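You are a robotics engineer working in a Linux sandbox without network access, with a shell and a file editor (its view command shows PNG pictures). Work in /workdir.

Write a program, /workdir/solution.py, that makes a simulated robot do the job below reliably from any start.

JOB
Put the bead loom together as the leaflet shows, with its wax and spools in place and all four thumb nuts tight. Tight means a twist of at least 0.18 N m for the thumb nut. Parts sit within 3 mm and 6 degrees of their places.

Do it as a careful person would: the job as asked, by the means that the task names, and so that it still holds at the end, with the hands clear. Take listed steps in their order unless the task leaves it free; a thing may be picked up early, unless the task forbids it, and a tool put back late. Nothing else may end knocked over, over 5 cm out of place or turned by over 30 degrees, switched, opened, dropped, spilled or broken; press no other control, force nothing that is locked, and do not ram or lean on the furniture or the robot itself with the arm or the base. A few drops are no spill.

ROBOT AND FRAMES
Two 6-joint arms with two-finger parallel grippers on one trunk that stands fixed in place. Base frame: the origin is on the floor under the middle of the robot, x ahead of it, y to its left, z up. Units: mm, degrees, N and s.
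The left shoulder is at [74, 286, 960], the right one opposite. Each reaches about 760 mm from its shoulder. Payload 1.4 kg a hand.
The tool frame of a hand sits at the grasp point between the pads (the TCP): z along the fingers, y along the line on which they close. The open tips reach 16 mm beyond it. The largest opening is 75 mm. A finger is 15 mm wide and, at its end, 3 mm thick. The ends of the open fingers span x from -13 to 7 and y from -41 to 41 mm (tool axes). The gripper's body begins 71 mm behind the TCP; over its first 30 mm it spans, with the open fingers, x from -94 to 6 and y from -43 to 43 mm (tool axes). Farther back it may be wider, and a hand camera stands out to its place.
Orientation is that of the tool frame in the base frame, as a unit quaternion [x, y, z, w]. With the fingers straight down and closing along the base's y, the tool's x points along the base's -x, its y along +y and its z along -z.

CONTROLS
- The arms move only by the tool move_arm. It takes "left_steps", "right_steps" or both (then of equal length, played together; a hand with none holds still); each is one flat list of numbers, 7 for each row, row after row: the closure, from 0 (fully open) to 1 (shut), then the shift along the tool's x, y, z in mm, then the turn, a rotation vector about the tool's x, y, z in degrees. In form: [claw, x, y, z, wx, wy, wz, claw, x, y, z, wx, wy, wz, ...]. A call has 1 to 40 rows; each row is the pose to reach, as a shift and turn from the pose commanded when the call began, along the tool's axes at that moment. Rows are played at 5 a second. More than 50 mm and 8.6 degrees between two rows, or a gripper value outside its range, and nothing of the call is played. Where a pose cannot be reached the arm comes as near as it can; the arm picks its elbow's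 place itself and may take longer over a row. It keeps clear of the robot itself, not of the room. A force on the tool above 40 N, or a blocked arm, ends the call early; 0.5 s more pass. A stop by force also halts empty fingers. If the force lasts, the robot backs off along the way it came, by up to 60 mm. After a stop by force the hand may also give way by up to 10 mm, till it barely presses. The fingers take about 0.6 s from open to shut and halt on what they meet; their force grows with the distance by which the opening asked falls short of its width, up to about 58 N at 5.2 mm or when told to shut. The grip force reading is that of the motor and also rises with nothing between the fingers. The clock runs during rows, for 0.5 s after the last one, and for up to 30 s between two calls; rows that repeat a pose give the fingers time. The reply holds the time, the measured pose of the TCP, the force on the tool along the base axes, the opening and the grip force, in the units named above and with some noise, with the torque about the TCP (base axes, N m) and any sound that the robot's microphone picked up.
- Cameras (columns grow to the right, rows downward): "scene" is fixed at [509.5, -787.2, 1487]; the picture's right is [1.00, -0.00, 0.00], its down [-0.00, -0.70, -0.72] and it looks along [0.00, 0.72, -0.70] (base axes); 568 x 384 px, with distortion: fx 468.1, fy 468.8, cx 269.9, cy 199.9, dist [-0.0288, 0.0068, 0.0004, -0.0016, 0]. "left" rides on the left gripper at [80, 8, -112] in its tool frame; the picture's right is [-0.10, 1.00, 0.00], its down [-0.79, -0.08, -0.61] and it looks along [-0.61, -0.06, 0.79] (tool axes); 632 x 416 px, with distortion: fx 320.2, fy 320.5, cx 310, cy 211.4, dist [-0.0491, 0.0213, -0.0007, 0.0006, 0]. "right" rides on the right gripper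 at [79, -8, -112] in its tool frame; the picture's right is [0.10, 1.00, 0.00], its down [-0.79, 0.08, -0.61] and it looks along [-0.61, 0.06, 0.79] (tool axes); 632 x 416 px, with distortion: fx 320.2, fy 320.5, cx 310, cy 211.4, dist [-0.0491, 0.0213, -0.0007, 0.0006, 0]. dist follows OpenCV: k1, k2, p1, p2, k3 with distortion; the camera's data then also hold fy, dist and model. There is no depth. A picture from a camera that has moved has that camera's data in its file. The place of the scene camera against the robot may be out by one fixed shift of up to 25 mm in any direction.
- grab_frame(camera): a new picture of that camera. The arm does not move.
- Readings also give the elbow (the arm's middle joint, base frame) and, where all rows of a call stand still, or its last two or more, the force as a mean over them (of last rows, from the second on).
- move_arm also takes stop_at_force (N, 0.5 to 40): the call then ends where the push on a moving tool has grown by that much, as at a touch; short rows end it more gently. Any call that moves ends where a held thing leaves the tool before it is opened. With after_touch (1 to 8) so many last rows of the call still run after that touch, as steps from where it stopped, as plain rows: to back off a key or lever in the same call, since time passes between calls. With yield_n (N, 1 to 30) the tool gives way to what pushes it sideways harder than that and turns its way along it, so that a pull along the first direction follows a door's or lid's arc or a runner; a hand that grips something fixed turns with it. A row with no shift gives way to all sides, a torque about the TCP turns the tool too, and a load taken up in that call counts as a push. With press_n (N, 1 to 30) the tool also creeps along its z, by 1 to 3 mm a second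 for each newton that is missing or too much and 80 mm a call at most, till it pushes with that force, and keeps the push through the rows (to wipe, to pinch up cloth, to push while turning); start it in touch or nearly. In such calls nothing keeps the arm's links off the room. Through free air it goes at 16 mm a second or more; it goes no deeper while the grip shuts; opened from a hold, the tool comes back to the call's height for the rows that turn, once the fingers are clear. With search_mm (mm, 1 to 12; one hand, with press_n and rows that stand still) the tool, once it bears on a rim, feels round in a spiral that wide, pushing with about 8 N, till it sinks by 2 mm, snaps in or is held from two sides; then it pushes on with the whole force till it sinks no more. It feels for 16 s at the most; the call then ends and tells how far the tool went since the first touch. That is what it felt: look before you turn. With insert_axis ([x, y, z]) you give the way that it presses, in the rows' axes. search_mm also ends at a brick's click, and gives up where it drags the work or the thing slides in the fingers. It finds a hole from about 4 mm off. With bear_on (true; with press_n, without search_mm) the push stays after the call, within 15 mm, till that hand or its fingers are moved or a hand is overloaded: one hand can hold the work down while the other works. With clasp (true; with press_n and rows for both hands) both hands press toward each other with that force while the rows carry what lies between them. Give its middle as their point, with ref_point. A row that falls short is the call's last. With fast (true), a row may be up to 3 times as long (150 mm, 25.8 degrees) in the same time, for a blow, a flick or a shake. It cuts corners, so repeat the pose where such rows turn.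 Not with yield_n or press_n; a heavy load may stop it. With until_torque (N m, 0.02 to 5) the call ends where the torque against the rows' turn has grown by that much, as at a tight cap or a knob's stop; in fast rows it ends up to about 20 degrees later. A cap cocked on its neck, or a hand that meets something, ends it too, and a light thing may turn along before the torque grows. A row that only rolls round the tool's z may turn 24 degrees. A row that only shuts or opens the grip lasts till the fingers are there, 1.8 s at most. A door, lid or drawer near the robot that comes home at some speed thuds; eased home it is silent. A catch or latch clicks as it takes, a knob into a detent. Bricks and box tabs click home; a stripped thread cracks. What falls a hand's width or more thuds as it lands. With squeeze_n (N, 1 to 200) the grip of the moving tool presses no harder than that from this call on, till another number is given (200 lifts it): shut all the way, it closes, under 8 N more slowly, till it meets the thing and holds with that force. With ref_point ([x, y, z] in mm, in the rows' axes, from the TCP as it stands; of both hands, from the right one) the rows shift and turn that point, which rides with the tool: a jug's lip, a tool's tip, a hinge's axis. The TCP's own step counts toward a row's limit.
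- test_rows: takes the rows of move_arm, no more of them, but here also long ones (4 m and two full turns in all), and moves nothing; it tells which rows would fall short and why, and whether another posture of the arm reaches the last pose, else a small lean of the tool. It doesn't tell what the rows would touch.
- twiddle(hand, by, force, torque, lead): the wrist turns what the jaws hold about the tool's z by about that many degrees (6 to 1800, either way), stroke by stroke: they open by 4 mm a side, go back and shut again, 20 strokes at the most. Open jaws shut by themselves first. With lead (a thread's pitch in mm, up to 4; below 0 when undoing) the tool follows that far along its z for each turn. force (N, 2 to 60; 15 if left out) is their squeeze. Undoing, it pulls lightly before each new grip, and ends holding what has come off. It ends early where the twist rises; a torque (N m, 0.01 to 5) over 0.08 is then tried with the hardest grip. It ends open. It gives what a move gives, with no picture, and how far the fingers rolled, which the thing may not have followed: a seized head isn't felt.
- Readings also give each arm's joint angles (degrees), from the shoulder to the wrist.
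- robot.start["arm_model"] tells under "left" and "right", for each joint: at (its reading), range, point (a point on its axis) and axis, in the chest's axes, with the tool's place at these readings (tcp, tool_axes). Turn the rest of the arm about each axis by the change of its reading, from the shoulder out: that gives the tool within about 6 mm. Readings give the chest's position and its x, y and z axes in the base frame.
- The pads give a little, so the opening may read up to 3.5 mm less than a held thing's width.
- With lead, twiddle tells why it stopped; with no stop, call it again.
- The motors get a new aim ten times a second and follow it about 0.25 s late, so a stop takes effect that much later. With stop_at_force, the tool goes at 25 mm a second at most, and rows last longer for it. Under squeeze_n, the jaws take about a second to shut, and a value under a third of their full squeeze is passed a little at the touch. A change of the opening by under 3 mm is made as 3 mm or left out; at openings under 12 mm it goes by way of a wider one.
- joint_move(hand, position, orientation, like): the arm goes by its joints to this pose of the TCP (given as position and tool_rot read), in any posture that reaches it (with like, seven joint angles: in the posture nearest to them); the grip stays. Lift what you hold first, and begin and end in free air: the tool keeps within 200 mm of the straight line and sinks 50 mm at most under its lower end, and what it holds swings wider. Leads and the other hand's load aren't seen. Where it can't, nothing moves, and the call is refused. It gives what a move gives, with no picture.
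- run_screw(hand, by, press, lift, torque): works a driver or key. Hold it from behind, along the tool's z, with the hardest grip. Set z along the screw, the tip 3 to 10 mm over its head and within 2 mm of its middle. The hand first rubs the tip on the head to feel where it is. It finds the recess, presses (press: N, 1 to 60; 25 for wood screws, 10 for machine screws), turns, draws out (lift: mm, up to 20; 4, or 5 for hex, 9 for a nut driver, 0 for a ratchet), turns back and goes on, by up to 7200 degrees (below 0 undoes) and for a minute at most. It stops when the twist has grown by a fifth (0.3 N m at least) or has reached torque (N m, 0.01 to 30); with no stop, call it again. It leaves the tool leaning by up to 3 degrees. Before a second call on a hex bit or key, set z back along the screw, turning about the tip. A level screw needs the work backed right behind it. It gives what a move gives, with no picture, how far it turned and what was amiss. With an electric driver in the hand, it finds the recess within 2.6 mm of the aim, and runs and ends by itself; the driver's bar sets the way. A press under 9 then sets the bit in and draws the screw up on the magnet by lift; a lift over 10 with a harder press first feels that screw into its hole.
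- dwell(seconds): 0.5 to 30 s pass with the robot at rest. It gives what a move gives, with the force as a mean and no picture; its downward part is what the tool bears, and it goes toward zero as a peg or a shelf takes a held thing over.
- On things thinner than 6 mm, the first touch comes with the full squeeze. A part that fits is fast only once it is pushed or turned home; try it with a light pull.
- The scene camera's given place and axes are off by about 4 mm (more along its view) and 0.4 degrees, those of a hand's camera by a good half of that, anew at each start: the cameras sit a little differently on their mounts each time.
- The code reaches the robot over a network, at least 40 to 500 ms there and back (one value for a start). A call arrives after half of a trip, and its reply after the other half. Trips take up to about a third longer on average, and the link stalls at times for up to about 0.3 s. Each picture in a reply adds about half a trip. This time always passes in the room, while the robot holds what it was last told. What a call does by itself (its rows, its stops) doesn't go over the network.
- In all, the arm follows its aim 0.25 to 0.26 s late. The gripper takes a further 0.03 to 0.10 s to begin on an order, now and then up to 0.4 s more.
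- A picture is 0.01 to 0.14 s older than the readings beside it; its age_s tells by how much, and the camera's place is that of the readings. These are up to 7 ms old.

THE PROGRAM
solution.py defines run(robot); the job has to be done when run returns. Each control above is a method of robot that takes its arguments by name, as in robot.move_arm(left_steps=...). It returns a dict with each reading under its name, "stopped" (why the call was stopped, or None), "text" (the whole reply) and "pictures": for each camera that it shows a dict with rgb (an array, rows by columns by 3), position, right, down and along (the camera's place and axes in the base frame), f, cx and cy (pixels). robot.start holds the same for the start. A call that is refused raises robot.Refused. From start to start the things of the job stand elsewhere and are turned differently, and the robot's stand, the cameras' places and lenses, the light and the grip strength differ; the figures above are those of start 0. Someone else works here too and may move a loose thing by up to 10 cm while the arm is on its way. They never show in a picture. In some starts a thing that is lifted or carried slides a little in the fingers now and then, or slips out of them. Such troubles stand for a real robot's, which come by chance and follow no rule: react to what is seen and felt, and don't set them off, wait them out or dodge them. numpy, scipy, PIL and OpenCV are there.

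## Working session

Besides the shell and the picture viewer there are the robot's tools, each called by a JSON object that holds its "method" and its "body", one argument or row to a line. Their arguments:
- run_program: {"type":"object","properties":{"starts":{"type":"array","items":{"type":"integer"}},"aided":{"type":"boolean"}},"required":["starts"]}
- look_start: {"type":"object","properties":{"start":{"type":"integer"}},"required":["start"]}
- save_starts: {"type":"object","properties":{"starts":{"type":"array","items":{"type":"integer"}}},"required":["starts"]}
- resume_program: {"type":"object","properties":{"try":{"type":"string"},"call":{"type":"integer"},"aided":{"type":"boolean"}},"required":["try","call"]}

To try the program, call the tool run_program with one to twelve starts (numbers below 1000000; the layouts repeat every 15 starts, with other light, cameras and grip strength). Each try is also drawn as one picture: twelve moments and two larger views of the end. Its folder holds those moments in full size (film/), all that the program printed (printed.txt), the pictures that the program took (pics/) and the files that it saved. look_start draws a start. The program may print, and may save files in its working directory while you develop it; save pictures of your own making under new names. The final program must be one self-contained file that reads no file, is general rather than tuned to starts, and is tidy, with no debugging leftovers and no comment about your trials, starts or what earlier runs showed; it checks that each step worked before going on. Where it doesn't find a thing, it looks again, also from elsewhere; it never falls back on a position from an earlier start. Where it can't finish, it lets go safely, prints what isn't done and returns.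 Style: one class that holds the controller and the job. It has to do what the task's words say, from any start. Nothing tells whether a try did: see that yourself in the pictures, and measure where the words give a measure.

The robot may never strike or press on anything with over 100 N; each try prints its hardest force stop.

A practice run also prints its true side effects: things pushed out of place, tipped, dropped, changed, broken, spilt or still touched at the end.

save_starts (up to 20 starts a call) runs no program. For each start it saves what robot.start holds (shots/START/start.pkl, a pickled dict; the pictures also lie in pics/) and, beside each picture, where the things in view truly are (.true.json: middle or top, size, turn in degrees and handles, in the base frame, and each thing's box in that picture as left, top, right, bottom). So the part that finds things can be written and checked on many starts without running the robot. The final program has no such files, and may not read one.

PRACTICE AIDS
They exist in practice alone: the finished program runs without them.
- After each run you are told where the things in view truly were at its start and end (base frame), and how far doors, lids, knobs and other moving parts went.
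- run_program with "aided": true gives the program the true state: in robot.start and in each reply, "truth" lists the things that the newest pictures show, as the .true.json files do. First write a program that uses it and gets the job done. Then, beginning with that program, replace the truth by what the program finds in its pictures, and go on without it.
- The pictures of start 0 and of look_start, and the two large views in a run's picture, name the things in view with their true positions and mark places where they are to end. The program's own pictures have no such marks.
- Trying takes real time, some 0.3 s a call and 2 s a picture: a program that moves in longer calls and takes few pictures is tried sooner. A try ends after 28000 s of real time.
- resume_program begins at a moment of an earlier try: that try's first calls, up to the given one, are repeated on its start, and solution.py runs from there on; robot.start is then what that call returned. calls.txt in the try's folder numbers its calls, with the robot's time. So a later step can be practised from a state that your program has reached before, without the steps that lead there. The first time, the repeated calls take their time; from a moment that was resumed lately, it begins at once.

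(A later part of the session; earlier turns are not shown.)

```bash
cd /workdir && cat src/40_filter.py
```

```text
# --------------------------------------------------------------------------------------- filter

COUNTS = dict(bed=1, leaflet=1, rest=1, side=2, comb=2, roller=2, spool=2, wax=1, nut=4)
SLOTS = dict(left=slice(0, 36), right=slice(36, 72), scene=slice(72, 78))
# How a part may slide between the pads, in its own axes.
SLIDE = np.array([1.0, 0.15, 1.0, 0.3, 1.5, 0.3])
# How far a hand may stray from where it is believed to be.
STRAY = np.array([4.0, 4.0, 4.0, 1.0, 1.0, 1.0])
GROUND = np.array([[[x, y, TABLE] for y in range(-900, 901, 10)] for x in range(100, 1001, 10)])


def on_table(millimetres, degrees):
    """The spread of a part that stands level."""
    return np.array([millimetres, millimetres, 0.15, 0.05, 0.05, degrees])


def new_world(start):
    """All that is believed: the arms' and cameras' errors, then six numbers for each part's pose."""
    spread = np.r_[ARM_SPREAD, ARM_SPREAD, 15, 15, 15, 0.4, 0.4, 0.4, np.zeros(6 * sum(COUNTS.values()))]
    world = Record(arms={hand: read_arm(start, hand) for hand in HANDS}, parts=[], fitted=[], read={}, opening={}, tints={},
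                   mishaps=[], unmounted=list(HANDS), bare=np.zeros(GROUND.shape[:2], bool),
                   mean=np.r_[ARM_ERRORS, ARM_ERRORS, np.zeros(len(spread) - 2 * len(ARM_ERRORS))], cov=np.diag(spread ** 2))
    note_readings(world, start)
    world.first_read = dict(world.read)
    world.mounts = {hand: inverse(world.read[hand]) @ read_picture(start["pictures"][hand]).given for hand in HANDS}
    world.mounts["scene"] = read_picture(start["pictures"]["scene"]).given
    for kind, count in COUNTS.items():
        for _ in range(count):
            first = SLOTS["scene"].stop + 6 * len(world.parts)
            world.parts.append(Record(kind=kind, model=SHAPES[kind], slot=slice(first, first + 6), parent=None,
                                      base=np.eye(4), known=False, seen=False, fit=None, misses=0, dropped=False, turned=0.0))
    world.bed, world.leaflet, world.rest = world.parts[:3]
    for hand in HANDS:
        trust_home(world, hand)
    return world


def trust_home(world, hand):
    """Takes in that an arm's errors nearly cancel where its hand hangs close in front of its shoulder."""
    arm = world.arms[hand]
    home = pose(pointing(0)[:3, :3], [300.0, arm.base[1], 985.0])
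    absorb(world, lambda state: true_tool(arm, state[..., SLOTS[hand]], home),
           Record(pose=home, curvature=np.diag([1, 1, 1, 0, 0, 0]) / 3.0 ** 2, slope=np.zeros(6)))


def note_readings(world, reply):
    """Takes in the arms' readings; the farther an arm has moved, the less its remainder tells."""
    for hand in HANDS:
        read = pose(Rotation.from_quat(reply[hand + "_tool_rot"]).as_matrix(), reply[hand + "_position"])
        way = untwist(inverse(world.read.get(hand, read)) @ read)
        kept = np.exp(-np.linalg.norm(way[:3]) / 250 - np.linalg.norm(way[3:]) / 50)
        slot = np.arange(len(world.mean))[SLOTS[hand]][REMAINDER]
        world.mean[slot] *= kept
        world.cov[slot] *= kept
        world.cov[:, slot] *= kept
        world.cov[slot, slot] += (1 - kept ** 2) * ARM_SPREAD[REMAINDER] ** 2
        world.read[hand], world.opening[hand] = read, reply[hand + "_grip_width"]


def where(world, thing, state=None):
    """The true pose of a part or of a hand's tool, as believed or for given states."""
    state = world.mean if state is None else state
    if thing is None:
        return np.eye(4)
    if isinstance(thing, str):
        return true_tool(world.arms[thing], state[..., SLOTS[thing]], world.read[thing])
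    return where(world, thing.parent, state) @ thing.base @ twist(state[..., thing.slot])


def camera_pose(world, camera, state=None):
    errors = (world.mean if state is None else state)[..., SLOTS[camera]]
    if camera == "scene":
        return world.mounts[camera] @ twist(errors)
    return where(world, camera, state) @ world.mounts[camera] @ twist(errors[..., MOUNT])


def linearised(function, state):
    """A pose that depends on the state, and how it changes in its own axes (6 x n)."""
    poses = function(state + 0.001 * np.eye(len(state) + 1, len(state), -1))
    return poses[0], untwist(inverse(poses[0]) @ poses[1:]).T / 0.001


def set_part(world, part, parent, base, spread):
    """Believes anew that a part has this pose in its parent's frame."""
    part.parent, part.base, part.known, part.misses = parent, base, True, 0
    world.mean[part.slot] = world.cov[part.slot] = world.cov[:, part.slot] = 0
    loosen(world, part, spread)


def loosen(world, part, spread):
    world.cov[part.slot, part.slot] += np.diag(np.square(spread))


def lose(world, part, last=None):
    """Gives up the belief in where a part is; its last place is kept as a hint."""
    set_part(world, part, None, where(world, part) if last is None else last, np.zeros(6))
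    part.known, part.seen, part.misses = False, False, 1


def let_fall(world, part):
    """Believes that a part lies somewhere below, any way up."""
    lose(world, part)
    part.dropped = True


def hand_over(world, part, parent):
    """From now on the part moves with another parent; what is known of its pose is kept."""
    base, rates = linearised(lambda state: inverse(where(world, parent, state)) @ where(world, part, state), world.mean)
    world.cov[part.slot] = rates @ world.cov
    world.cov[:, part.slot] = world.cov @ rates.T
    part.parent, part.base, world.mean[part.slot] = parent, base, 0


def fit_in(world, part, seat):
    """From now on the part sits on the bed; unless it is a nut that has yet to be turned, it counts as a piece of it."""
    set_part(world, part, world.bed, seat, [0.6, 0.6, 0.4, 0.2, 0.2, 0.2])
    if part.kind != "nut" or part.turned:
        world.parts = [other for other in world.parts if other is not part]
        world.fitted.append(part)
        world.bed.model = joined(world.bed.model, part.model, seat)


def absorb(world, relative, fit, limit=np.inf, bias=np.zeros(6)):
    """Updates the belief by a match that may be off by the bias, unless it surprises by more than the limit; tells whether it did."""
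    state = world.mean
    for _ in range(3):
        predicted, rates = linearised(relative, state)
        miss = untwist(inverse(fit.pose) @ predicted) + rates @ (world.mean - state)
        spread = rates @ world.cov @ rates.T + np.outer(bias, bias)
        softened = np.linalg.inv(np.eye(6) + fit.curvature @ spread)
        pull = softened @ (fit.slope - fit.curvature @ miss)
        state = world.mean + world.cov @ rates.T @ pull
    if pull @ spread @ pull > limit:
        return False
    world.mean = state
    world.cov = world.cov - world.cov @ rates.T @ softened @ fit.curvature @ rates @ world.cov
    world.cov = (world.cov + world.cov.T) / 2
    return True


def fit_fingers(world, view, hand):
    """Finds how the camera sits on its mount from where it sees its own fingers."""
    def relative(state):
        return inverse(world.mounts[hand] @ twist(state[..., SLOTS[hand]][..., MOUNT]))

    placed, rates = linearised(relative, world.mean)
    bare = changed(view, blocked=np.zeros_like(view.blocked))
    fit = match(bare, finger_shape(world.opening[hand]), placed, rates @ world.cov @ rates.T, [])
    return bool(fit and fit.support > 0.45 and absorb(world, relative, fit))


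def prepare(world, picture, camera):
    """A picture with its colours sorted, and the hands and their platform masked out."""
    view = read_picture(picture)
    view.camera = camera
    if camera in HANDS:
        world.read[camera] = view.given @ inverse(world.mounts[camera])
    back = inverse(camera_pose(world, camera))
    hulls = [carry(back @ where(world, hand), hull) for hand in HANDS for hull in hand_hulls(world.opening[hand])]
    view.blocked = cv2.dilate(silhouette(view, hulls + [carry(back, PLATFORM_TOP)]), np.ones((5, 5), np.uint8)) > 0
    if camera not in world.tints:
        world.tints[camera] = table_tint(view, inverse(back))
    sort_colours(view, world.tints[camera])
    return view


def map_table(world, view):
    """Notes where the view shows the bare table."""
    camera, ground = camera_pose(world, view.camera), GROUND.reshape(-1, 3)
    pixels = project(view, carry(inverse(camera), ground))
    seen = np.flatnonzero(in_sight(view, pixels) & (unit(camera[:3, 3] - ground)[:, 2] > 0.45))
    columns, rows = np.round(pixels[seen]).astype(int).T
    world.bare.flat[seen] |= view.colours["table"][rows, columns] > 0.9


def match_part(world, view, part, leeway):
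    """Matches a part where it is believed to be, give or take the leeway."""
    def relative(state):
        return inverse(camera_pose(world, view.camera, state)) @ where(world, part, state)

    def box(model, at):
        pixels = project(view, carry(at, model.corners))
        return pixels.min(axis=0) - 15, pixels.max(axis=0) + 15

    placed, rates = linearised(relative, world.mean)
    back, (low, high), others = inverse(camera_pose(world, view.camera)), box(part.model, placed), []
    for other in world.parts:
        if other.known and other is not part:
            at = back @ where(world, other)
            first, last = box(other.model, at)
            if (first < high).all() and (last > low).all():
                others.append((other.model, at, part.parent not in HANDS and other.parent not in HANDS))
    search = "edges" if part.parent is not None or (part is world.bed and world.fitted) else "colours"
    return relative, match(view, part.model, placed, rates @ world.cov @ rates.T + np.diag(np.square(leeway)), others, search)


def align_colours(world, view):
    """Where the camera's place among the parts is much in doubt, lays them all at once on the picture's colours."""
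    def relative(state):
        return inverse(camera_pose(world, view.camera, state)) @ where(world, parts[0], state)

    parts = [part for part in world.parts if part.known and part.parent not in HANDS]
    if len(parts) < 2:
        return
    placed, rates = linearised(relative, world.mean)
    spread = rates @ world.cov @ rates.T
    if np.trace(spread[:3, :3]) < 12.0 ** 2:
        return
    layout = [(part.model, inverse(where(world, parts[0])) @ where(world, part)) for part in parts]
    placed = placed @ twist(coarse_search(placed, spread, lambda poses, _: sum(
        colour_fit(view, model, poses @ at).score for model, at in layout)))
    agreeing = [carry(at, model.inside) for model, at in layout if colour_fit(view, model, placed @ at).score > 0.4]
    if len(agreeing) > 1:
        points = np.vstack(agreeing)
        change = pixel_change(view, placed, points[in_sight(view, project(view, carry(placed, points)))]).reshape(-1, 6)
        absorb(world, relative, Record(pose=placed, curvature=change.T @ change / len(change) / 2.0 ** 2, slope=np.zeros(6)))


def align_edges(world, view, parts):
    """Where the edges of the parts in a hand's view fit badly, tries whether all fit after one shift of the hand."""
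    def relative(state):
        return inverse(camera_pose(world, view.camera, state)) @ where(world, fixed[0], state) @ anchor

    back, fixed = inverse(camera_pose(world, view.camera)), [part for part in parts if part.parent not in HANDS]
    solids = [(part.model, back @ where(world, part)) for part in parts]
    edges = [(visible_edges(view, model, at, solids, 7.0), at) for part, (model, at) in zip(parts, solids) if part.parent not in HANDS]
    if sum(len(found[0]) for found, _ in edges) < 60:
        return
    placed = back @ where(world, view.camera)
    points = np.vstack([carry(inverse(placed) @ at, found[0]) for found, at in edges])
    normals = np.vstack([found[2] for found, _ in edges])
    before = edge_fit(view, placed, points, normals, 2)
    if before > 0.52:
        return
    anchor = inverse(where(world, fixed[0])) @ where(world, view.camera)
    rates = linearised(relative, world.mean)[1]
    change = edge_search(view, placed, points, normals, rates @ world.cov @ rates.T + np.diag(np.square(STRAY)))
    placed = placed @ twist(change)
    TRACE("align", before, edge_fit(view, placed, points, normals, 2), change, len(points))
    if edge_fit(view, placed, points, normals, 2) > max(before + 0.08, 0.42):
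        slopes = np.einsum("na,nai->ni", normals, pixel_change(view, placed, points))
        fit = Record(pose=placed, curvature=slopes.T @ slopes / len(slopes), slope=np.zeros(6))
        if not absorb(world, relative, fit, limit=9):
            slot = np.arange(len(world.mean))[SLOTS[view.camera]][REMAINDER]
            world.cov[slot, slot] += np.square(STRAY)
            absorb(world, relative, fit)


def follow_load(world, view, part):
    """Measures how a part sits in the hand: as before, unless it fits clearly better after a slide."""
    trials = [(doubt, *match_part(world, view, part, doubt * SLIDE)) for doubt in (0.3, 2.0, 5.0)]
    trials = [trial for trial in trials if trial[2]]
    if trials:
        usual = trials[0][2].count
        doubt, relative, part.fit = max(trials, key=lambda t: t[2].support * min(t[2].count / usual, 1) ** 0.5 - 0.012 * t[0])
        part.seen = part.fit.support > 0.33 and colour_fit(view, part.model, part.fit.pose).bare < 0.3
        if part.seen:
            loosen(world, part, doubt * SLIDE)
            absorb(world, relative, part.fit, bias=np.r_[unit(inverse(part.fit.pose)[:3, 3]), 0, 0, 0] * (4 if part.model.round else 1))
        TRACE("load", [(t[0], round(t[2].support, 2), t[2].count) for t in trials], doubt)


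def follow_parts(world, view):
    """Matches all known parts that the view should show, the largest first."""
    def area(part):
        hulls = [carry(inverse(camera_pose(world, view.camera)) @ where(world, part), hull) for hull in part.model.hulls]
        return np.count_nonzero(silhouette(view, hulls) & ~view.blocked) if part.known else 0

    align_colours(world, view)
    by_size = sorted(((area(part), part) for part in world.parts), key=lambda item: -item[0])
    if view.camera in HANDS:
        align_edges(world, view, [part for size, part in by_size if size >= 60 and part is not world.leaflet])
    for size, part in by_size:
        part.seen, part.fit = False, None
        if part.parent == view.camera:
            follow_load(world, view, part)
        if size < 60 or part.parent == view.camera or part is world.leaflet:
            part.seen |= part.known and part is world.leaflet
            continue
        leeway = STRAY if part.parent in HANDS else on_table(0.8, 0.5)
        relative, part.fit = match_part(world, view, part, leeway)
        if not part.fit:
            continue
        colours = colour_fit(view, part.model, part.fit.pose)
        if part.fit.support > 0.3 and colours.bare < 0.3:
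            if not absorb(world, relative, part.fit, limit=16):
                loosen(world, part, 2 * leeway)
                absorb(world, relative, part.fit)
            part.seen, part.misses = True, 0
        elif colours.seen > 0.5 and (colours.bare > 0.3 or part.fit.support < 0.2):
            part.misses += 1


def looks_of(world, kind):
    """The models to look for: a part that was dropped may lie any way up."""
    dropped = any(part.kind == kind and part.dropped and not part.seen for part in world.parts)
    return [world.bed.model] if kind == "bed" else [SHAPES[kind], *(FALLEN.get(kind, []) if dropped else [])]


def candidates(world, view, model, taken):
    """Where the view shows such a part on the table, outside the taken pixels."""
    kind, found = model.kind, []
    for place in likely_places(view, camera_pose(world, view.camera), model, taken):
        if kind in ("bed", "rest") and abs(wrap(heading(place) - heading(where(world, getattr(world, kind))))) > 90:
            place = place @ turn(Z, 180.0)
        placed, rates = linearised(lambda state: inverse(camera_pose(world, view.camera, state)) @ place, world.mean)
        spread = rates @ world.cov @ rates.T + np.diag(on_table(3 + model.body[0] / 12, 5.0) ** 2)
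        back = inverse(camera_pose(world, view.camera))
        others = [(part.model, back @ where(world, part), False) for part in world.parts if part.seen]
        fit = match(view, model, placed, spread, others, "colours")
        if fit:
            colours = colour_fit(view, model, fit.pose)
            whole = colours.seen > (0.55 if kind in ("bed", "leaflet") else 0.85)
            TRACE(view, kind, place, fit, colours)
            apart = kind == "leaflet" or (colours.other > 0.7 and colours.table > 0.35 and colours.bare < 0.15)
            if whole and apart and fit.support > 0.5 and colours.own > 0.5:
                found.append(Record(model=model, place=place, fit=fit, quality=fit.support + colours.score))
    return found


def discover(world, view, kinds):
    """Looks for parts that aren't known yet, or aren't where they were believed to be."""
    def taken():
        back = inverse(camera_pose(world, view.camera))
        hulls = [carry(back @ where(world, part), hull) for part in world.parts if part.seen for hull in part.model.hulls]
        return cv2.dilate(silhouette(view, hulls), np.ones((3, 3), np.uint8)) > 0

    def owner(find):
        free = [p for p in world.parts if p.kind == find.model.kind and not p.seen and p.parent not in HANDS]
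        away = {id(p): np.linalg.norm(where(world, p)[:2, 3] - find.place[:2, 3]) for p in free if p.known}
        close = [p for p in free if p.known and away[id(p)] < 20 + p.model.body[1]]
        missed = [p for p in free if p.known and p.misses and away[id(p)] < 150]
        return min(close or missed or [p for p in free if not p.known], key=lambda p: away.get(id(p), -p.dropped), default=None)

    for group in (["bed"], ["leaflet"], ["rest"], ["side"], ["comb", "roller"], ["spool", "wax", "nut"]):
        if not any(p.kind in group and p.kind in kinds and not p.seen for p in world.parts):
            continue
        models = [model for kind in group if kind in kinds or kind != "roller" for model in looks_of(world, kind)]
        finds = [find for model in models for find in candidates(world, view, model, taken())]
        for find in sorted(finds, key=lambda find: -find.quality):
            covered = silhouette(view, [carry(find.fit.pose, hull) for hull in find.model.hulls]) > 0
            part = owner(find)
            if part is None or taken()[covered].mean() > 0.4:
                continue
            part.model = find.model
            set_part(world, part, None, find.place, on_table(40.0, 0.1 if part.model.round else 15.0))
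            absorb(world, lambda state: inverse(camera_pose(world, view.camera, state)) @ where(world, part, state), find.fit)
            part.seen, part.fit = True, find.fit


def recheck(world, view, part):
    """Looks whether a lost part sits on one of its seats or, if it is a roller, still on the rest."""
    places, last = [(world.bed, seat) for seat in free_seats(world, part.kind)], where(world, part)
    if part.kind == "roller":
        places += [(world.rest, slot) for slot in vacant(world, "roller", world.rest, REST_SLOTS)]
    part.model = SHAPES[part.kind]
    for parent, place in places:
        set_part(world, part, parent, place, [3.0 if parent is world.rest else 1.0, 1.0, 0.7, 0.3, 0.5, 0.5])
        relative, fit = match_part(world, view, part, np.zeros(6))
        colours = fit and colour_fit(view, part.model, fit.pose)
        if fit and fit.count > 40 and fit.support > (0.42 if parent is world.rest else 0.5) and colours.own > 0.5 and colours.seen > 0.6:
            absorb(world, relative, fit)
            return fit_in(world, part, place) if parent is world.bed else None
    lose(world, part, last)


def TRACE(*a):
    pass
```

```bash
cd /workdir && cat src/50_planning.py
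```

```text
# ------------------------------------------------------------------------------------- planning

CELL, MAP_CORNER, MAP_SHAPE = 2.0, np.array([-200.0, -1000.0]), (650, 1000)
MARGINS = (2.0, 4.0, 7.0, 14.0, 30.0)
RELAY_COST, STROKE_STEP, NUT_OPENING, EASY_ELBOW, RUN_UP = 9.0, 4.0, 38.0, 52.0, 110.0


def cells(points):
    index = np.round((points[..., :2] - MAP_CORNER) / CELL).astype(int)
    return np.clip(index[..., 0], 0, MAP_SHAPE[0] - 1), np.clip(index[..., 1], 0, MAP_SHAPE[1] - 1)


def open_floor(world):
    """Points on the floor between which no wall can stand: round the table, the platform and the hands' first places."""
    table = GROUND[cv2.erode(world.bare.astype(np.uint8), np.ones((3, 3), np.uint8), borderValue=0) > 0]
    points = np.vstack([table, PLATFORM_TOP, *(carry(read, hand_points(SHUT)) for read in world.first_read.values())])
    corners = points[cv2.convexHull(points[:, :2].astype(np.float32), returnPoints=False)]
    return (corners * [1, 1, 0] + ring(np.zeros(3), Z, 30, 8)[0]).reshape(-1, 3)


def relief(world, without=(), extra=()):
    """The height at each spot of walls, robot and the parts that stand still."""
    hulls = [open_floor(world), PLATFORM_TOP, *extra]
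    for part in world.parts:
        if not part.known or part.parent in HANDS or any(part is other for other in without):
            continue
        at = where(world, part)
        if part.kind == "leaflet":
            slope = np.tan(np.radians(LEAFLET_SLOPE))
            hulls += [carry(at, box_corners([-215, y, 0], [215, 200, min((y + 8) * slope, 270)])) for y in range(-4, 150, 4)]
        else:
            hulls += [carry(at, hull) for hull in part.model.hulls]
    heights = np.full(MAP_SHAPE, 3000, np.float32)
    for hull in sorted(hulls, key=lambda hull: hull[:, 2].max()):
        outline = np.round((hull[:, 1::-1] - MAP_CORNER[::-1]) / CELL * 8).astype(np.int32)
        cv2.fillConvexPoly(heights, cv2.convexHull(outline), float(hull[:, 2].max()), shift=3)
    return heights


def height_maps(world, without=(), extra=()):
    """How high a point has to stay over each spot to keep each of the margins."""
    heights = relief(world, without, extra)
    discs = [cv2.getStructuringElement(cv2.MORPH_ELLIPSE, (2 * int(margin / CELL) + 1,) * 2) for margin in MARGINS]
    return np.array([np.maximum(cv2.dilate(heights, disc) + 0.7 * margin, TABLE + 1) for disc, margin in zip(discs, MARGINS)])


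def hand_points(opening):
    """Points all over the fingers, the gripper's body, the wrist and the camera, in the tool frame."""
    points = [skin([-94, -44, -101], [6, 44, -71], 9), skin([72, -20, -130], [94, 20, -106], 12),
              skin([-10, -6, -135], [72, 6, -120], 12)]
    points += [ring(np.array([-44.0, 0, z]), Z, 33 if z > -230 else 62, 16)[0] for z in range(-110, -270, -14)]
    for z in np.r_[16:-5:-4, -10:-72:-7]:
        back, thickness = (np.interp(-z, -FINGER[:, 0], FINGER[:, i]) for i in (1, 2))
        outline = skin([back, 0, -1], [FINGER_FRONT, thickness, 1], 7)
        outline = np.unique(outline * [1, 1, 0], axis=0) + [0, opening / 2, z]
        points += [outline, outline * [1, -1, 1]]
    return np.vstack(points)


HAND_OUTLINE = hand_points(45.0)[::3]


def part_points(model):
    return skin(model.corners.min(axis=0), model.corners.max(axis=0), 7)


def room(maps, poses, points):
    """For each pose, how many of the margins all the points keep."""
    kept = []
    for some in np.array_split(poses, 1 + len(poses) // 300):
        placed = carry(some, points)
        rows, columns = cells(placed)
        kept.append(sum((placed[..., 2] > layer[rows, columns]).all(axis=-1).astype(int) for layer in maps))
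    return np.concatenate(kept)


def reading_for(world, hand, goals, rounds=4):
    """What the arm has to read for its tool to be truly at the goals."""
    reads = goals
    for _ in range(rounds):
        reads = reads @ inverse(true_tool(world.arms[hand], world.mean[SLOTS[hand]], reads)) @ goals
    return reads


def body_gap(arm, reads):
    """How much farther than the robot demands the hand stays from the platform, and its camera from the arm's column."""
    points, camera = carry(reads, HAND_OUTLINE), carry(reads, [87.0, 0.0, -118.0])
    column = np.array([[*arm.base[:2], PLATFORM[1, 2]], [*arm.base[:2], 1000.0]])
    return np.minimum(np.linalg.norm(points - np.clip(points, *PLATFORM), axis=-1).min(axis=-1) - 19,
                      np.linalg.norm(camera - np.clip(camera, *column), axis=-1) - 88)


def slack_at(world, hand, goals):
    """How far an arm keeps from its limits (degrees or mm) at true poses, both as it stands and as it reads."""
    arm, reads = world.arms[hand], reading_for(world, hand, goals, 2)
    return np.minimum(joints_for(arm, np.array([goals, reads]))[1].min(axis=0), body_gap(arm, reads))


def effort(world, hand, maps, tools, points, lift):
    """How hard it is to come down by lift to each tool pose.

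    It is infinite if out of reach or in the way of things, and higher where something has gone wrong before.
    """
    flat = tools.reshape(-1, 4, 4)
    joints, slack = joints_for(world.arms[hand], flat)
    costs, near = np.full(len(flat), np.inf), np.flatnonzero(slack > 2)
    if len(near):
        slack[near] = slack_at(world, hand, np.array([flat[near], shift(lift * Z) @ flat[near]])).min(axis=0)
        near = np.flatnonzero(slack > 2)
    if len(near):
        stretch = np.maximum(EASY_ELBOW - joints[near, 2], 0) / 14
        costs[near] = np.array([np.inf, 4, 1.2, 0.3, 0, 0])[room(maps, flat[near], points)] + 8 / slack[near] + stretch
    for mishap in [tool for owner, tool in world.mishaps if owner == hand]:
        alike = np.einsum("nij,ij->n", flat[:, :3, :3], mishap[:3, :3]) > 2.85
        costs += 1.5 * (alike & (np.linalg.norm((flat - mishap)[:, :2, 3], axis=1) < 25))
    return costs.reshape(tools.shape[:-2])


def hold_on(model):
    """Where a part is gripped: its width, its top, how deep the fingers go, and places along it with their costs."""
    if model.fall:
        length, width, bottom, top = SHAPES[model.kind].body
        body, height = carry(model.lie, box_corners([-length, -width, bottom], [length, width, top])), model.body[3]
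        places = {0: 0} if length == width else {47: 0, -47: 0, 30: 4, -30: 4, 10: 8, -10: 8}
        return np.ptp(body[:, 1]), height, height - max(body[:, 2].mean() - 6, 2.5), places
    return {"wax": (32.0, 20.0, 11.0, {0: 0}), "spool": (27.0, 39.3, 20.0, {0: 0}), "nut": (27.0, NUT_HEIGHT, 11.0, {0: 0}),
            "side": (18.3, SIDE_HEIGHT, 24.0, {0: 1, 22: 0, -22: 0.2, 45: 2, -45: 2}),
            "comb": (22.0, COMB_HEIGHT, 9.3, {0: 0, 14: 0.2, -14: 0.2, 28: 1, -28: 1, 44: 3, -44: 3}),
            "roller": (26.0, 13.0, 22.0, {0: 0, 10: 0.1, -10: 0.1, 20: 0.5, -20: 0.5})}[model.kind]


def grips_for(model):
    """The ways to hold a part: tool poses in its frame, the points between the pads, costs, and its width there."""
    width, top, depth, offsets = hold_on(model)
    leans, poses, pads, costs = (-34, -28, -20, -10, 0, 8, 14, 20, 26, 32, 38, 44, 50, 55), [], [], []
    for flip, lean, offset in product((0, 180), leans[:-1], offsets) if model.fall else product([0], leans[2:], offsets):
        hole_in_sight = any(-62 < x - offset < np.interp(lean, (0, 14, 26), (42, 70, 150)) for x in (-STUD_X, STUD_X))
        pads.append([offset, 0, top - depth / 2])
        poses.append(standing(offset, 0, flip, top - depth) @ fingertips(lean, min(depth / 2, 8)))
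        costs.append((lean / 35) ** 2 + offsets[offset] + 4 * (model is SHAPES["side"] and not hole_in_sight))
        if SHAPES[model.kind].round:
            costs[-1] += min(((min(model.fall, 90) - righting(model, poses[-1])) / 10) ** 2, 10)
    return Record(poses=np.array(poses), pads=np.array(pads), costs=np.array(costs), width=width)


def righting(model, tool):
    """By how many degrees the tool can turn a fallen round part back up, before its camera or its back meets the table."""
    return min((50 if tool[1, 1] > 0 else 34) - np.degrees(np.arctan2(tool[0, 2], -tool[2, 2])), model.fall) if model.fall else 0.0


def fingertips(lean, bite):
    """The leaning tool with its lowest point at height zero, and its pads over the origin that far from their tips."""
    tool = pointing(0, lean)
    sunk = carry(tool, [[FINGER_FRONT - 0.5, 0, 16], [-7, 0, 16]])[:, 2].min()
    return shift([-carry(tool, [-3, 0, 16 - bite])[0], 0, -sunk]) @ tool


def same_as(model):
    """The turns that leave a part looking the same."""
    if model.round:
        return turn(Z, np.arange(0, 360, 12.0))
    flips = turn(Z, [0.0] if model.fall and model.kind != "spool" else [0.0, 180.0])
    return (flips[:, None] @ turn(X, np.arange(-40, 41, 10.0))).reshape(-1, 4, 4) if model.kind == "roller" else flips


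def approaches(model, width):
    """The ways to meet a part, as (turn, opening, cost): squarely, or askew so that the closing fingers set it straight."""
    ways = [(np.eye(4), width + 18, 0.0)]
    for sign in (-1, 1):
        if model is SHAPES["side"]:
            ways += [(turn(X, sign * angle), width + 18 + angle / 2, (angle / 11) ** 2) for angle in (8, 16, 23, 30)]
        if model.kind == "comb":
            ways += [(turn(Z, sign * angle), min(width + 18 + 0.8 * angle, FULL_OPENING), angle / 8) for angle in (15, 30, 42, 52)]
    return ways


def taking(world, hand, model, at, maps, maps_without):
    """For each grip on a part at this pose: the least cost to take it so, the tool's pose in its frame, the opening."""
    grips, alike = grips_for(model), same_as(model)[:, None]
    costs, tools, openings = [], [], []
    for askew, opening, cost in approaches(model, grips.width):
        swung = alike @ shift(grips.pads) @ askew @ shift(-grips.pads)
        efforts = effort(world, hand, maps, at @ swung @ grips.poses, hand_points(opening), 25) + cost
        if cost:
            free = room(maps_without, (shift(6 * Z) @ at @ swung).reshape(-1, 4, 4), part_points(model)).reshape(efforts.shape)
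            efforts += np.array([8, 3, 1, 0, 0, 0])[free]
        costs += list(efforts)
        tools += list(swung @ grips.poses)
        openings += [opening] * len(alike)
    best, each = np.argmin(costs, axis=0), np.arange(len(grips.poses))
    return Record(costs=np.array(costs)[best, each] + grips.costs, tools=np.array(tools)[best, each], openings=np.array(openings)[best])


def putting(world, hand, model, at, maps, lift):
    """For each grip: the least cost to set a part down at this pose, and the tool's pose in that frame."""
    grips = grips_for(model)
    tools = same_as(model)[:, None] @ grips.poses
    efforts = effort(world, hand, maps, at @ tools, hand_points(grips.width + 7), lift)
    return Record(costs=efforts.min(axis=0), tools=tools[efforts.argmin(axis=0), np.arange(len(grips.poses))])


def strokes_for(world, maps, seat):
    """The hand and the longest clockwise run of tool poses, relative to a nut on this seat, with which to turn it."""
    angles, best = -np.arange(0, 720, STROKE_STEP), Record(worth=0, hand=None, tools=[])
    for hand in HANDS:
        for lean in (0, 10, 20, 28, 36, 44):
            tools = turn(Z, angles) @ shift((NUT_HEIGHT - 7.5) * Z) @ fingertips(lean, 8.5)
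            fine = effort(world, hand, maps, seat @ tools, hand_points(NUT_OPENING), 8) < 6.1
            fine &= joints_for(world.arms[hand], seat @ tools)[0][:, 2] > EASY_ELBOW
            for first in np.flatnonzero(fine[1:] & ~fine[:-1]) + 1:
                run = tools[first:first + np.argmin(np.append(fine[first:], False))]
                if len(run) * (1 - lean / 100) > best.worth:
                    best = Record(worth=len(run) * (1 - lean / 100), hand=hand, tools=run)
    return best


def seats(kind):
    """Where parts of this kind belong, in the bed's frame."""
    both, sides_top = (-1, 1), BED_TOP + SIDE_HEIGHT
    return {"wax": [standing(0, 0, 0, BED_TOP)], "spool": [standing(i * PEG_X, 0, 0, BED_TOP) for i in both],
            "side": [standing(0, j * STUD_Y, 0, BED_TOP) for j in both],
            "roller": [standing(i * NOTCH_X, 0, 90, BED_TOP + NOTCH_FLOOR + AXLE_RADIUS) for i in both],
            "comb": [standing(i * STUD_X, 0, 90, sides_top) for i in both],
            "nut": [standing(i * STUD_X, j * STUD_Y, 0, sides_top + COMB_HEIGHT + NUT_TRAVEL) for i in both for j in both]}[kind]


REST_SLOTS = [shift([0, side * REST_AXLE_X, REST_AXLE_HEIGHT]) for side in (-1, 1)]
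# How far above its seat a part first meets what guides it there.
ENTRY = dict(wax=RING_TOP - BED_TOP, spool=PEG_TOP - BED_TOP, side=STUD_TOP - BED_TOP,
             roller=SIDE_HEIGHT - NOTCH_FLOOR + 8, comb=STUD_TOP - BED_TOP - SIDE_HEIGHT,
             nut=STUD_TOP - BED_TOP - SIDE_HEIGHT - COMB_HEIGHT - NUT_TRAVEL)


def vacant(world, kind, parent, places):
    taken = [part.base[:2, 3] for part in world.fitted + world.parts if part.kind == kind and part.parent is parent]
    return [place for place in places if all(np.linalg.norm(place[:2, 3] - other) > 10 for other in taken)]


def free_seats(world, kind):
    return vacant(world, kind, world.bed, seats(kind))


def free_spots(world, model, maps, count):
    """Some level poses on the table where it has been seen bare, and where nothing stands near such a part."""
    draws = np.random.default_rng(0)
    x, y, yaw = draws.uniform([230, -480, 0], [560, 480, 180], (1500, 3)).T
    spots = shift(np.c_[x, y, np.full(len(x), TABLE)]) @ turn(Z, yaw)
    index = np.round((carry(spots, model.around[0])[..., :2] - GROUND[0, 0, :2]) / 10).astype(int)
    inner = cv2.erode(world.bare.astype(np.uint8), np.ones((5, 5), np.uint8), borderValue=0) > 0
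    spots = spots[inner[np.maximum(index[..., 0], 0), index[..., 1]].all(axis=1)]
    points = carry(shift(3 * Z) @ grounded(model.resting, part_points(model)), part_points(model))
    return spots[np.argsort(-room(maps, spots, points), kind="stable")[:count]] if len(spots) else spots


def cheapest_move(part, takes, puts, parent, place):
    """The best hand and grip, given the costs of both hands at both ends."""
    costs = np.array([takes[hand].costs + puts[hand].costs for hand in HANDS])
    side, grip = np.unravel_index(np.argmin(costs), costs.shape)
    take, put, grips = takes[HANDS[side]], puts[HANDS[side]], grips_for(part.model)
    return Record(cost=costs[side, grip], urgency=put.costs[grip], hand=HANDS[side], part=part, parent=parent, place=place,
                  take=take.tools[grip], opening=take.openings[grip], grip=grips.poses[grip], put=put.tools[grip],
                  width=grips.width, takes=takes, puts=puts)


def relays(world, move, maps):
    """The moves that set a part on a free spot, from where another grip or the other hand can take it on."""
    model = move.part.model
    for spot in free_spots(world, model, maps, 40) @ model.resting:
        downs = {hand: putting(world, hand, model, spot, maps, 25) for hand in HANDS}
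        relay = cheapest_move(move.part, move.takes, downs, None, spot)
        relay.cost += 4 + min((downs[hand].costs + grips_for(model).costs + move.puts[hand].costs).min() for hand in HANDS)
        yield relay


def hooks(half, top):
    """Poses of the shut fingers just outside a part's face that lies this far along x, and what each costs."""
    points, tools, costs = hand_points(SHUT), [], []
    for yaw, skew, lean, roll in product((0, 90, 180, 270), (-20, 0, 20), (0, 20, 32, 44, 52, 58), (-90, 0, 90)):
        tool = pointing(yaw + skew, lean, roll)
        tips = carry(tool, points[points[:, 2] > -20])
        rise = 4.5 - tips[:, 2].min()
        low = tips[tips[:, 2] + rise < top + 3]
        tools.append(shift([half + 6 - low[:, 0].min(), -low[:, 1].mean(), rise]) @ tool)
        costs.append((lean / 50) ** 2 + abs(skew) / 15)
    return np.array(tools), np.array(costs)


def drags(world, move, maps, at, depth=2):
    """The moves that shift a part along the table with the fingertips, so that it can be taken afterwards."""
    model, (length, width, _, top) = move.part.model, move.part.model.body
    points = skin([3 - length, 3 - width, 3], [length - 3, width - 3, top], 7)
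    for face, half in ((0, length), (90, width), (180, length), (270, width)):
        tools, strain = hooks(half, top)
        tools = turn(Z, face) @ tools
        for distance in (60, 115):
            way = at @ shift(np.linspace(0, -distance, 6)[:, None] * turn(Z, face)[:3, 0])
            crowding = np.array([np.inf, 9, 6, 3, 1, 0])[room(maps, way, points)].max()
            costs = np.array([effort(world, hand, maps, way[:, None] @ tools, hand_points(SHUT), 20).max(axis=0) for hand in HANDS])
            side, best = np.unravel_index(np.argmin(costs + strain), costs.shape)
            cost, place = 1 + costs[side, best] + strain[best] + crowding, way[-1]
            if np.isfinite(cost):
                takes = {hand: taking(world, hand, model, place, maps, maps) for hand in HANDS}
                onward = [cheapest_move(move.part, takes, move.puts, None, None)]
                if onward[0].cost > RELAY_COST and depth > 1:
                    onward += drags(world, move, maps, place, depth - 1)
                yield Record(cost=cost + min(option.cost for option in onward), hand=HANDS[side], part=move.part,
                             parent=None, place=place, take=tools[best], opening=SHUT, grip=None)


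def plan_move(world, kind):
    """The next move for a loose part of this kind: to a seat, or to a better spot if no grip serves at both ends."""
    maps, free, moves = height_maps(world), free_seats(world, kind), []
    puts = [{hand: putting(world, hand, SHAPES[kind], where(world, world.bed) @ seat, maps, ENTRY[kind] + 8) for hand in HANDS} for seat in free]
    for part in world.parts:
        if part.kind == kind and part.known and part.parent is not world.bed:
            without = height_maps(world, [part])
            takes = {hand: taking(world, hand, part.model, where(world, part), maps, without) for hand in HANDS}
            moves.append([cheapest_move(part, takes, put, world.bed, seat) for put, seat in zip(puts, free)])
    shares = [[row[seat] for row, seat in zip(moves, order)] for order in permutations(range(len(free)), len(moves))]
    share = min(shares, key=lambda share: sum(min(move.cost, 3 * RELAY_COST) for move in share))
    for move in sorted(share, key=lambda move: move.cost - 2 * min(move.urgency, RELAY_COST)):
        if move.cost > RELAY_COST:
            without = height_maps(world, [move.part])
            options = [move, *relays(world, move, without)]
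            if kind == "comb":
                options += drags(world, move, without, where(world, move.part))
            move = min(options, key=lambda option: option.cost)
        if np.isfinite(move.cost):
            break
    return move


def plan_clearing(world):
    """A move that gets a nut or comb bar away from where the finished loom would wall it in, if there is any such."""
    bed, now = where(world, world.bed), height_maps(world)
    loom = [carry(bed @ seat, hull) for kind in ENTRY for seat in seats(kind) for hull in SHAPES[kind].hulls]
    loose = [part for part in world.parts if part.kind in ENTRY and part.known]
    later = height_maps(world, loose, loom)
    for part in loose:
        at = where(world, part)
        if part.kind in ("comb", "nut") and not part.model.fall and np.linalg.norm((at - bed)[:2, 3]) < 300:
            takes, walled = ({hand: taking(world, hand, part.model, at, maps, later) for hand in HANDS} for maps in (now, later))
            if min(walled[hand].costs.min() for hand in HANDS) > 5 + min(takes[hand].costs.min() for hand in HANDS):
                puts = {hand: putting(world, hand, part.model, bed @ seats(part.kind)[0], now, 25) for hand in HANDS}
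                moves = relays(world, Record(part=part, takes=takes, puts=puts), height_maps(world, [part], loom))
                return min((move for move in moves if np.isfinite(move.cost)), key=lambda move: move.cost, default=None)
    return None


def plan_pick(world, part):
    """The move that picks up a fallen part, or first drags it to where that can be done."""
    maps, without, at = height_maps(world), height_maps(world, [part]), where(world, part)
    takes = {hand: taking(world, hand, part.model, at, maps, without) for hand in HANDS}
    move = cheapest_move(part, takes, {hand: changed(take, costs=np.zeros_like(take.costs)) for hand, take in takes.items()}, None, None)
    return move if np.isfinite(move.cost) else min([move, *drags(world, move, without, at)], key=lambda move: move.cost)


def plan_set_down(world, hand, part):
    """The move that sets a held part on a free spot; a round one that had fallen is turned up as far as the hand can."""
    model, maps, tool = part.model, height_maps(world), inverse(where(world, part)) @ where(world, hand)
    width, resting, yaws = grips_for(model).width, model.resting, [0.0, 180.0]
    if SHAPES[part.kind].round:
        resting, yaws = turn(Y, -righting(model, tool)), np.arange(0, 360, 20.0)
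    resting = grounded(resting, np.vstack([model.corners, carry(tool, hand_points(width + 9)) - 1.5 * resting[2, :3]]))
    places = (free_spots(world, model, maps, 40)[:, None] @ turn(Z, yaws) @ resting).reshape(-1, 4, 4)
    costs = effort(world, hand, maps, places @ tool, hand_points(width + 9), 25)
    costs += np.linalg.norm((places - where(world, part))[:, :2, 3], axis=1) / 1000
    moves = [Record(cost=cost, hand=hand, part=part, parent=None, place=place, put=tool, width=width) for cost, place in zip(costs, places)]
    return min(moves, key=lambda move: move.cost, default=Record(cost=np.inf))


def plan_pass(world, giver, part):
    """The move with which the other hand takes a fallen part by its top, while the giver holds it in the air at the move's place."""
    taker, model, maps, draws = other_hand(giver), SHAPES[part.kind], height_maps(world), np.random.default_rng(0)
    held, grips = inverse(where(world, part)) @ where(world, giver), grips_for(model)
    tools = (part.model.lie @ same_as(model)[:, None] @ grips.poses).reshape(-1, 4, 4)
    gaps = KDTree(carry(held, hand_points(world.opening[giver]))).query(carry(tools, HAND_OUTLINE))[0].min(axis=1)
    strain = np.resize(grips.costs, len(tools)) + np.where(gaps > 22, np.maximum(50 - gaps, 0) / 4, np.inf)
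    chosen = np.argsort(strain)[:16]
    places = pose(Rotation.random(12000, random_state=0).as_matrix(), draws.uniform([300, -150, 880], [520, 150, 1100], (12000, 3)))
    slack = np.minimum(joints_for(world.arms[giver], places @ held)[1], joints_for(world.arms[taker], places[:, None] @ tools[chosen])[1].max(axis=1))
    places = places[np.argsort(-slack)[:150]]
    takes = places[:, None] @ tools[chosen]
    loaded = np.vstack([hand_points(FULL_OPENING), carry(inverse(held), part_points(part.model))])
    costs = sum(effort(world, taker, maps, takes @ shift(-back * Z), HAND_OUTLINE, 0)
                + effort(world, giver, maps, places @ held @ shift(-back / 2 * Z), loaded, 0)[:, None] for back in (0, RUN_UP))
    costs += strain[chosen] + 1 + takes[..., 2, 2]
    place, tool = np.unravel_index(np.argmin(costs), costs.shape)
    return Record(cost=costs[place, tool], hand=taker, part=part, place=places[place], take=tools[chosen[tool]],
                  grip=grips.poses[chosen[tool] % len(grips.poses)], opening=grips.width + 24)


def alike_tools(model, in_hand):
    """The tool's poses in a place's frame that set a held part there."""
    alike = same_as(model)
    if model.round:
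        alike = turn(Z, np.arange(0, 360, 2.0))
    elif model.kind == "roller":
        alike = (turn(Z, [0.0, 180.0])[:, None] @ turn(X, np.arange(-90, 90, 2.0))).reshape(-1, 4, 4)
    return alike @ inverse(in_hand)


def departure(model, at, place):
    """How far a part is from a place: sideways, upwards and in degrees."""
    placed, axis = inverse(place) @ at, 2 if model.round else 0
    angle = np.degrees(np.arccos(min(abs(placed[axis, axis]), 1.0)))
    return np.linalg.norm((at - place)[:2, 3]), (at - place)[2, 3], angle if model.kind == "roller" else max(angle, tilt(placed))


def joint_path(arm, corners, step, turn_step):
    """Tool poses along straight lines in joint space, no farther apart than the steps."""
    path = []
    for first, last in zip(corners, corners[1:]):
        fine = forward(arm, np.linspace(first, last, 9))[0]
        ways = untwist(inverse(fine[:-1]) @ fine[1:])
        count = 8 * max(np.linalg.norm(ways[:, :3], axis=1).max() / step, np.linalg.norm(ways[:, 3:], axis=1).max() / turn_step)
        path.append(forward(arm, np.linspace(first, last, 2 + int(count))[1:])[0])
    return np.concatenate(path)


def route(world, hand, maps, points, start, goal):
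    """The corners (joint angles) of a short and clear way between two poses as the arm reads them, or None."""
    arm, errors, draws = world.arms[hand], world.mean[SLOTS[hand]], np.random.default_rng(0)
    first, last = joints_for(arm, np.array([start, goal]))[0]
    ups = [np.array([0, -raised, 0, 0, 0, 0]) for raised in (0.0, 8.0, 18.0, 32.0)]
    ways = [[first, first + up, last + down, last] for up in ups for down in ups]
    for _ in range(40):
        tuck = draws.normal([0, -20, 15, 0, 0, 0], [4, 12, 20, 15, 10, 10])
        ways.append([first, first + ups[1], first + tuck, last + tuck, last + ups[1], last])
    best, lowest = None, np.inf
    for number, corners in enumerate(ways):
        corners = [corner for corner, before in zip(corners, [None] + corners) if before is None or np.abs(corner - before).max() > 1e-6]
        if len(corners) < 2:
            return [first, last]
        if number >= len(ups) ** 2 and lowest < 60:
            break
        inner = np.array(corners[1:-1]).reshape(-1, 6)
        inner = np.vstack([inner, true_joints(arm, errors, inner)]) if len(inner) else inner
        if ((inner < arm.limits[:, 0] + 1) | (inner > arm.limits[:, 1] - 1)).any():
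            continue
        path = joint_path(arm, corners, 12.0, 4.0)
        if len(path) * 0.15 < lowest:
            tools = true_tool(arm, errors, path)
            rising = np.cumprod(np.diff(path[:, 2, 3], prepend=start[2, 3]) > 5) * (np.arange(len(path)) < 3)
            kept = np.maximum(room(maps, tools, points), rising)
            cost = len(path) * 0.15 + np.array([np.inf, 40, 12, 4, 1, 0])[kept].sum()
            cost += 4 * np.maximum(10 - body_gap(arm, path), 0).sum()
            if cost < lowest:
                best, lowest = corners, cost
    return best
```

```bash
cd /workdir && cat src/30_matching.py
```

```text
def colour_logs(view):
    """For each pixel: how warm, how green and how bright it is, as logarithms."""
    logs = np.log(view.image + 8)
    return logs[..., 0] - logs[..., 2], logs[..., 1] - (logs[..., 0] + logs[..., 2]) / 2, logs.mean(axis=2)


def rays_to_height(view, camera, pixels, height):
    """Where the rays through the pixels meet a level plane."""
    matrix = np.array([[view.focal[0], 0, view.centre[0]], [0, view.focal[1], view.centre[1]], [0, 0, 1]])
    flat = cv2.undistortPoints(np.asarray(pixels, float).reshape(-1, 1, 2), matrix, view.distortion).reshape(-1, 2)
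    rays = np.c_[flat, np.ones(len(flat))] @ camera[:3, :3].T
    return camera[:3, 3] + rays * ((height - camera[2, 3]) / np.minimum(rays[:, 2], -1e-3))[:, None]


def table_tint(view, camera):
    """The colour of the table top, which is the coolest large surface in front of the robot."""
    ground = np.array([[x, y, TABLE] for x in range(200, 700, 8) for y in range(-400, 400, 8)])
    pixels = project(view, carry(inverse(camera), ground))
    columns, rows = np.round(pixels[in_sight(view, pixels)]).astype(int).T
    colours = np.stack(colour_logs(view), axis=-1)[rows, columns]
    colours = colours[colours[:, 2] > np.median(colours[:, 2]) - 0.6]
    return np.median(colours[np.abs(colours[:, 0] - np.percentile(colours[:, 0], 15)) < 0.07], axis=0)


def sort_colours(view, tint):
    """Gives the view a map (0 to 1) for each colour that matters, judged against the table's."""
    def ramp(values, zero, one):
        return np.clip((values - zero) / (one - zero), 0, 1).astype(np.float32)

    warm, green, bright = (logs - usual for logs, usual in zip(colour_logs(view), tint))
    hue, coloured = green / np.maximum(warm, 0.3), ramp(warm, 0.38, 0.52)
    glare, dimmest = ramp(view.image[..., 0], 238, 250), view.image.min(axis=2)
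    white = np.maximum(ramp(np.log(dimmest + 8) - tint[2], 0.1, 0.22) * ramp(warm, 0.08, 0.14), ramp(dimmest, 232, 244))
    view.colours = dict(
        table=ramp(np.abs(warm + 0.03), 0.22, 0.14) * ramp(np.abs(green), 0.07, 0.04) * ramp(bright, -1.3, -1.0) * (1 - glare),
        red=coloured * ramp(hue, -0.1, -0.2), brown=coloured * ramp(hue, -0.22, -0.14) * ramp(hue, 0.04, 0.015),
        pale=np.maximum(coloured * ramp(hue, 0.24, 0.18), glare * ramp(warm, 0.25, 0.35)) * ramp(hue, 0.01, 0.04),
        yellow=coloured * ramp(hue, 0.1, 0.16), white=white * ramp(green, 0.08, 0.04))
    blank = cv2.morphologyEx((view.colours["white"] > 0.5).astype(np.uint8), cv2.MORPH_CLOSE, np.ones((5, 5), np.uint8))
    view.colours["print"] = np.zeros_like(white)
    for outline in cv2.findContours(blank, cv2.RETR_EXTERNAL, cv2.CHAIN_APPROX_SIMPLE)[0]:
        cv2.fillConvexPoly(view.colours["print"], cv2.convexHull(outline), 1.0)


def own_colour(view, model):
    return np.minimum(sum(view.colours[name] for name in model.colours.split()), 1.0)


def colour_fit(view, model, placed):
    """For poses in the camera's frame: the shares of the part that are in sight and show its colour,
    and the shares round it that are in sight, show another colour and show the table."""
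    def look_up(points, *maps):
        seen, rows, columns = sightings(view, carry(placed, points))
        return np.stack([seen] + [seen * values[rows, columns] for values in maps])

    own, table = own_colour(view, model), view.colours["table"]
    inside = look_up(model.inside, own, table).mean(axis=-1)
    around = np.maximum(*(look_up(points, 1 - own, table) for points in model.around)).mean(axis=-1)
    score = 1.3 * inside[1] - 0.3 * inside[0] - 0.7 * inside[2] + 1.5 * around[1] + 0.5 * around[2] - around[0]
    return Record(score=score / 2, seen=np.minimum(inside[0], around[0]), own=inside[1] / (inside[0] + 1e-6),
                  bare=inside[2] / (inside[0] + 1e-6), other=around[1] / (around[0] + 1e-6),
                  table=around[2] / (around[0] + 1e-6))


def coarse_search(placed, spread, score):
    """The change of a pose, within its spread (6 x 6), that scores best; the score also takes the round (0 to 5)."""
    draws = np.random.default_rng(0)
    values, vectors = np.linalg.eigh(spread)
    scale = vectors * np.sqrt(np.maximum(values, 0))
    middle, scatter = np.zeros(6), 1.5 * np.eye(6)
    for number, count in enumerate((1200, 400, 300, 300, 300, 200)):
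        samples = middle + draws.standard_normal((count, 6)) @ scatter.T
        best = samples[np.argsort(0.004 * (samples ** 2).sum(axis=1) - score(placed @ twist(samples @ scale.T), number))[:16]]
        middle = best[:6].mean(axis=0)
        scatter = np.linalg.cholesky(np.cov(best.T) + 0.15 * scatter @ scatter.T)
    return scale @ middle


def edge_fit(view, poses, points, normals, reach):
    """For poses in the camera's frame, how well edge points with these normals lie on the picture's edges."""
    layers = np.round(np.arctan2(normals[:, 1], normals[:, 0]) * 6 / np.pi).astype(int) % 6
    seen, rows, columns = sightings(view, carry(poses, points))
    return np.where(seen, edge_maps(view, reach)[layers, rows, columns], 0.3).mean(axis=-1)


def edge_search(view, placed, points, normals, spread):
    """The change of a pose that lays its edge points best on the picture's edges."""
    reaches = (20 if spread[0, 0] > 16 else 12, 12, 5, 5, 2, 2)
    return coarse_search(placed, spread, lambda poses, number: edge_fit(view, poses, points, normals, reaches[number]))


def lengthwise_search(view, placed, points, normals, done, doubt):
    """The shift along a long part at which its ends and holes fit best; so much of the doubt is used up already."""
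    shares = np.linspace(-3, 3, 61)
    shifts = shares * doubt - done
    return shifts[np.argmax(edge_fit(view, placed @ shift(shifts[:, None] * X), points, normals, 2) - 0.004 * shares ** 2)]


def pixel_change(view, placed, points):
    """How the points' pixels (n x 2) follow a change of the pose (n x 2 x 6)."""
    pixels = project(view, carry(placed @ twist(0.01 * np.eye(7, 6, -1)), points))
    return np.moveaxis(pixels[1:] - pixels[0], 0, -1) / 0.01


def match(view, model, placed, spread, others, search=None):
    """Fits a model to the picture, starting from a pose in the camera's frame and its spread (6 x 6).

    Others are the solids that may hide it: (model, pose, whether it goes along with a correction).
    Where the spread is wide, a search by "colours" or by "edges" comes first.
    Returns the pose, the share of edges found, and the curvature and slope of the fit.
    """
    shown = visible_edges(view, model, placed, [], 12.0)[0]
    change = pixel_change(view, placed, shown if len(shown) else model.corners)
    doubt, offset = np.sqrt(np.einsum("nai,ij,naj->", change, spread, change) / (2 * len(change))), np.zeros(6)
    if doubt > 4 and search == "colours":
        offset, doubt = coarse_search(placed, spread, lambda poses, _: colour_fit(view, model, poses).score), 3.0
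    elif doubt > 3 and search == "edges":
        points, _, normals = visible_edges(view, model, placed, [(model, placed)], 5.0)
        if len(points):
            offset, doubt = edge_search(view, placed, points, normals, spread), 2.5
    stiffness = np.linalg.inv(spread)
    for number, blur in enumerate(np.geomspace(np.clip(doubt, 1.5, 5.0), 1.0, 3)):
        guess = placed @ twist(offset)
        solids = [(other, guess @ inverse(placed) @ at if along else at) for other, at, along in others]
        points, pixels, normals = visible_edges(view, model, guess, [(model, guess)] + solids)
        if len(points) < 10:
            return None
        rates = np.einsum("na,nai->ni", normals, pixel_change(view, guess, points))
        coarseness = np.maximum(1.0, 0.35 * view.focal[0] / carry(guess, points)[:, 2])
        steps, strengths = find_steps(view, pixels, normals, np.ceil(2.5 * max(blur, coarseness.max())))
        worth, step = 1.2 / np.sqrt(len(points)) / (0.5 * coarseness) ** 2, np.zeros(6)
        for share in np.geomspace(1, 0.6, 5):
            width = share * np.maximum(blur, coarseness)[:, None]
            weights = strengths * np.exp(-0.5 * ((steps - (rates @ step)[:, None]) / width) ** 2)
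            weights /= weights.sum(axis=1, keepdims=True) + 0.15
            curvature = rates.T @ (rates * (worth * weights.sum(axis=1))[:, None])
            slope = rates.T @ (worth * (weights * steps).sum(axis=1))
            step = np.linalg.solve(curvature + stiffness, slope - stiffness @ offset)
        offset = untwist(twist(offset) @ twist(step))
        if number == 0 and search == "colours" and model.body[0] > 3 * model.body[1]:
            offset[0] += lengthwise_search(view, placed @ twist(offset), points, normals, offset[0], np.sqrt(spread[0, 0]))
    return Record(pose=placed @ twist(offset), support=weights.sum(axis=1).mean(), count=len(points),
                  curvature=curvature, slope=slope - curvature @ step)


def likely_places(view, camera, model, taken):
    """Poses on the table where the picture's colours, outside the taken pixels, suggest such a part."""
    _, width, _, top = model.body
    middle = carry(model.resting, model.inside.mean(axis=0))
    rows, columns = 2 * np.array(np.nonzero(((own_colour(view, model) > 0.6) & ~taken & ~view.blocked)[::2, ::2]))
    if not len(rows):
        return []
    places = rays_to_height(view, camera, np.c_[columns, rows], TABLE + middle[2])
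    bare = cv2.erode(view.colours["table"], np.ones((3, 3))) > 0.8
    to_table = cv2.distanceTransform((~bare).astype(np.uint8), cv2.DIST_L2, 3)[rows, columns]
    to_table *= np.linalg.norm(places - camera[:3, 3], axis=1) / view.focal[0]
    places = places[(places[:, 0] > 60) & (np.linalg.norm(places[:, :2], axis=1) < 1100) & (to_table < 2 * width + top)]
    places = places[np.unique(np.round(places[:, :2] / (2.5 + width / 6)), axis=0, return_index=True)[1]]
    if not len(places):
        return []
    yaws = np.zeros(1) if model.round else np.arange(-180, 0, 5.0 if model.kind == "side" else 10.0)
    places = places[::1 + len(places) * len(yaws) // 60000]
    poses = (shift(places)[:, None] @ turn(Z, yaws) @ shift(-middle)).reshape(-1, 4, 4)
    scores = np.concatenate([colour_fit(view, model, inverse(camera) @ some @ model.resting).score
                             for some in np.array_split(poses, 1 + len(poses) // 4000)])
    found = []
    while len(found) < (3 if model.fall else 7) and scores.max() > 0.3:
        found.append(poses[np.argmax(scores)])
        offsets = carry(inverse(found[-1]), carry(poses, middle)) - middle
        scores[(np.abs(offsets[:, :2]) < np.array(model.body[:2]) + 10).all(axis=1)] = 0
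    # The colours hardly tell which way a fallen part points.
    ways = 1 if model.round or not model.fall else 20 if SHAPES[model.kind].round else 2
    return [place @ turn(Z, 360 * way / ways) @ model.resting for place in found for way in range(ways)]
```

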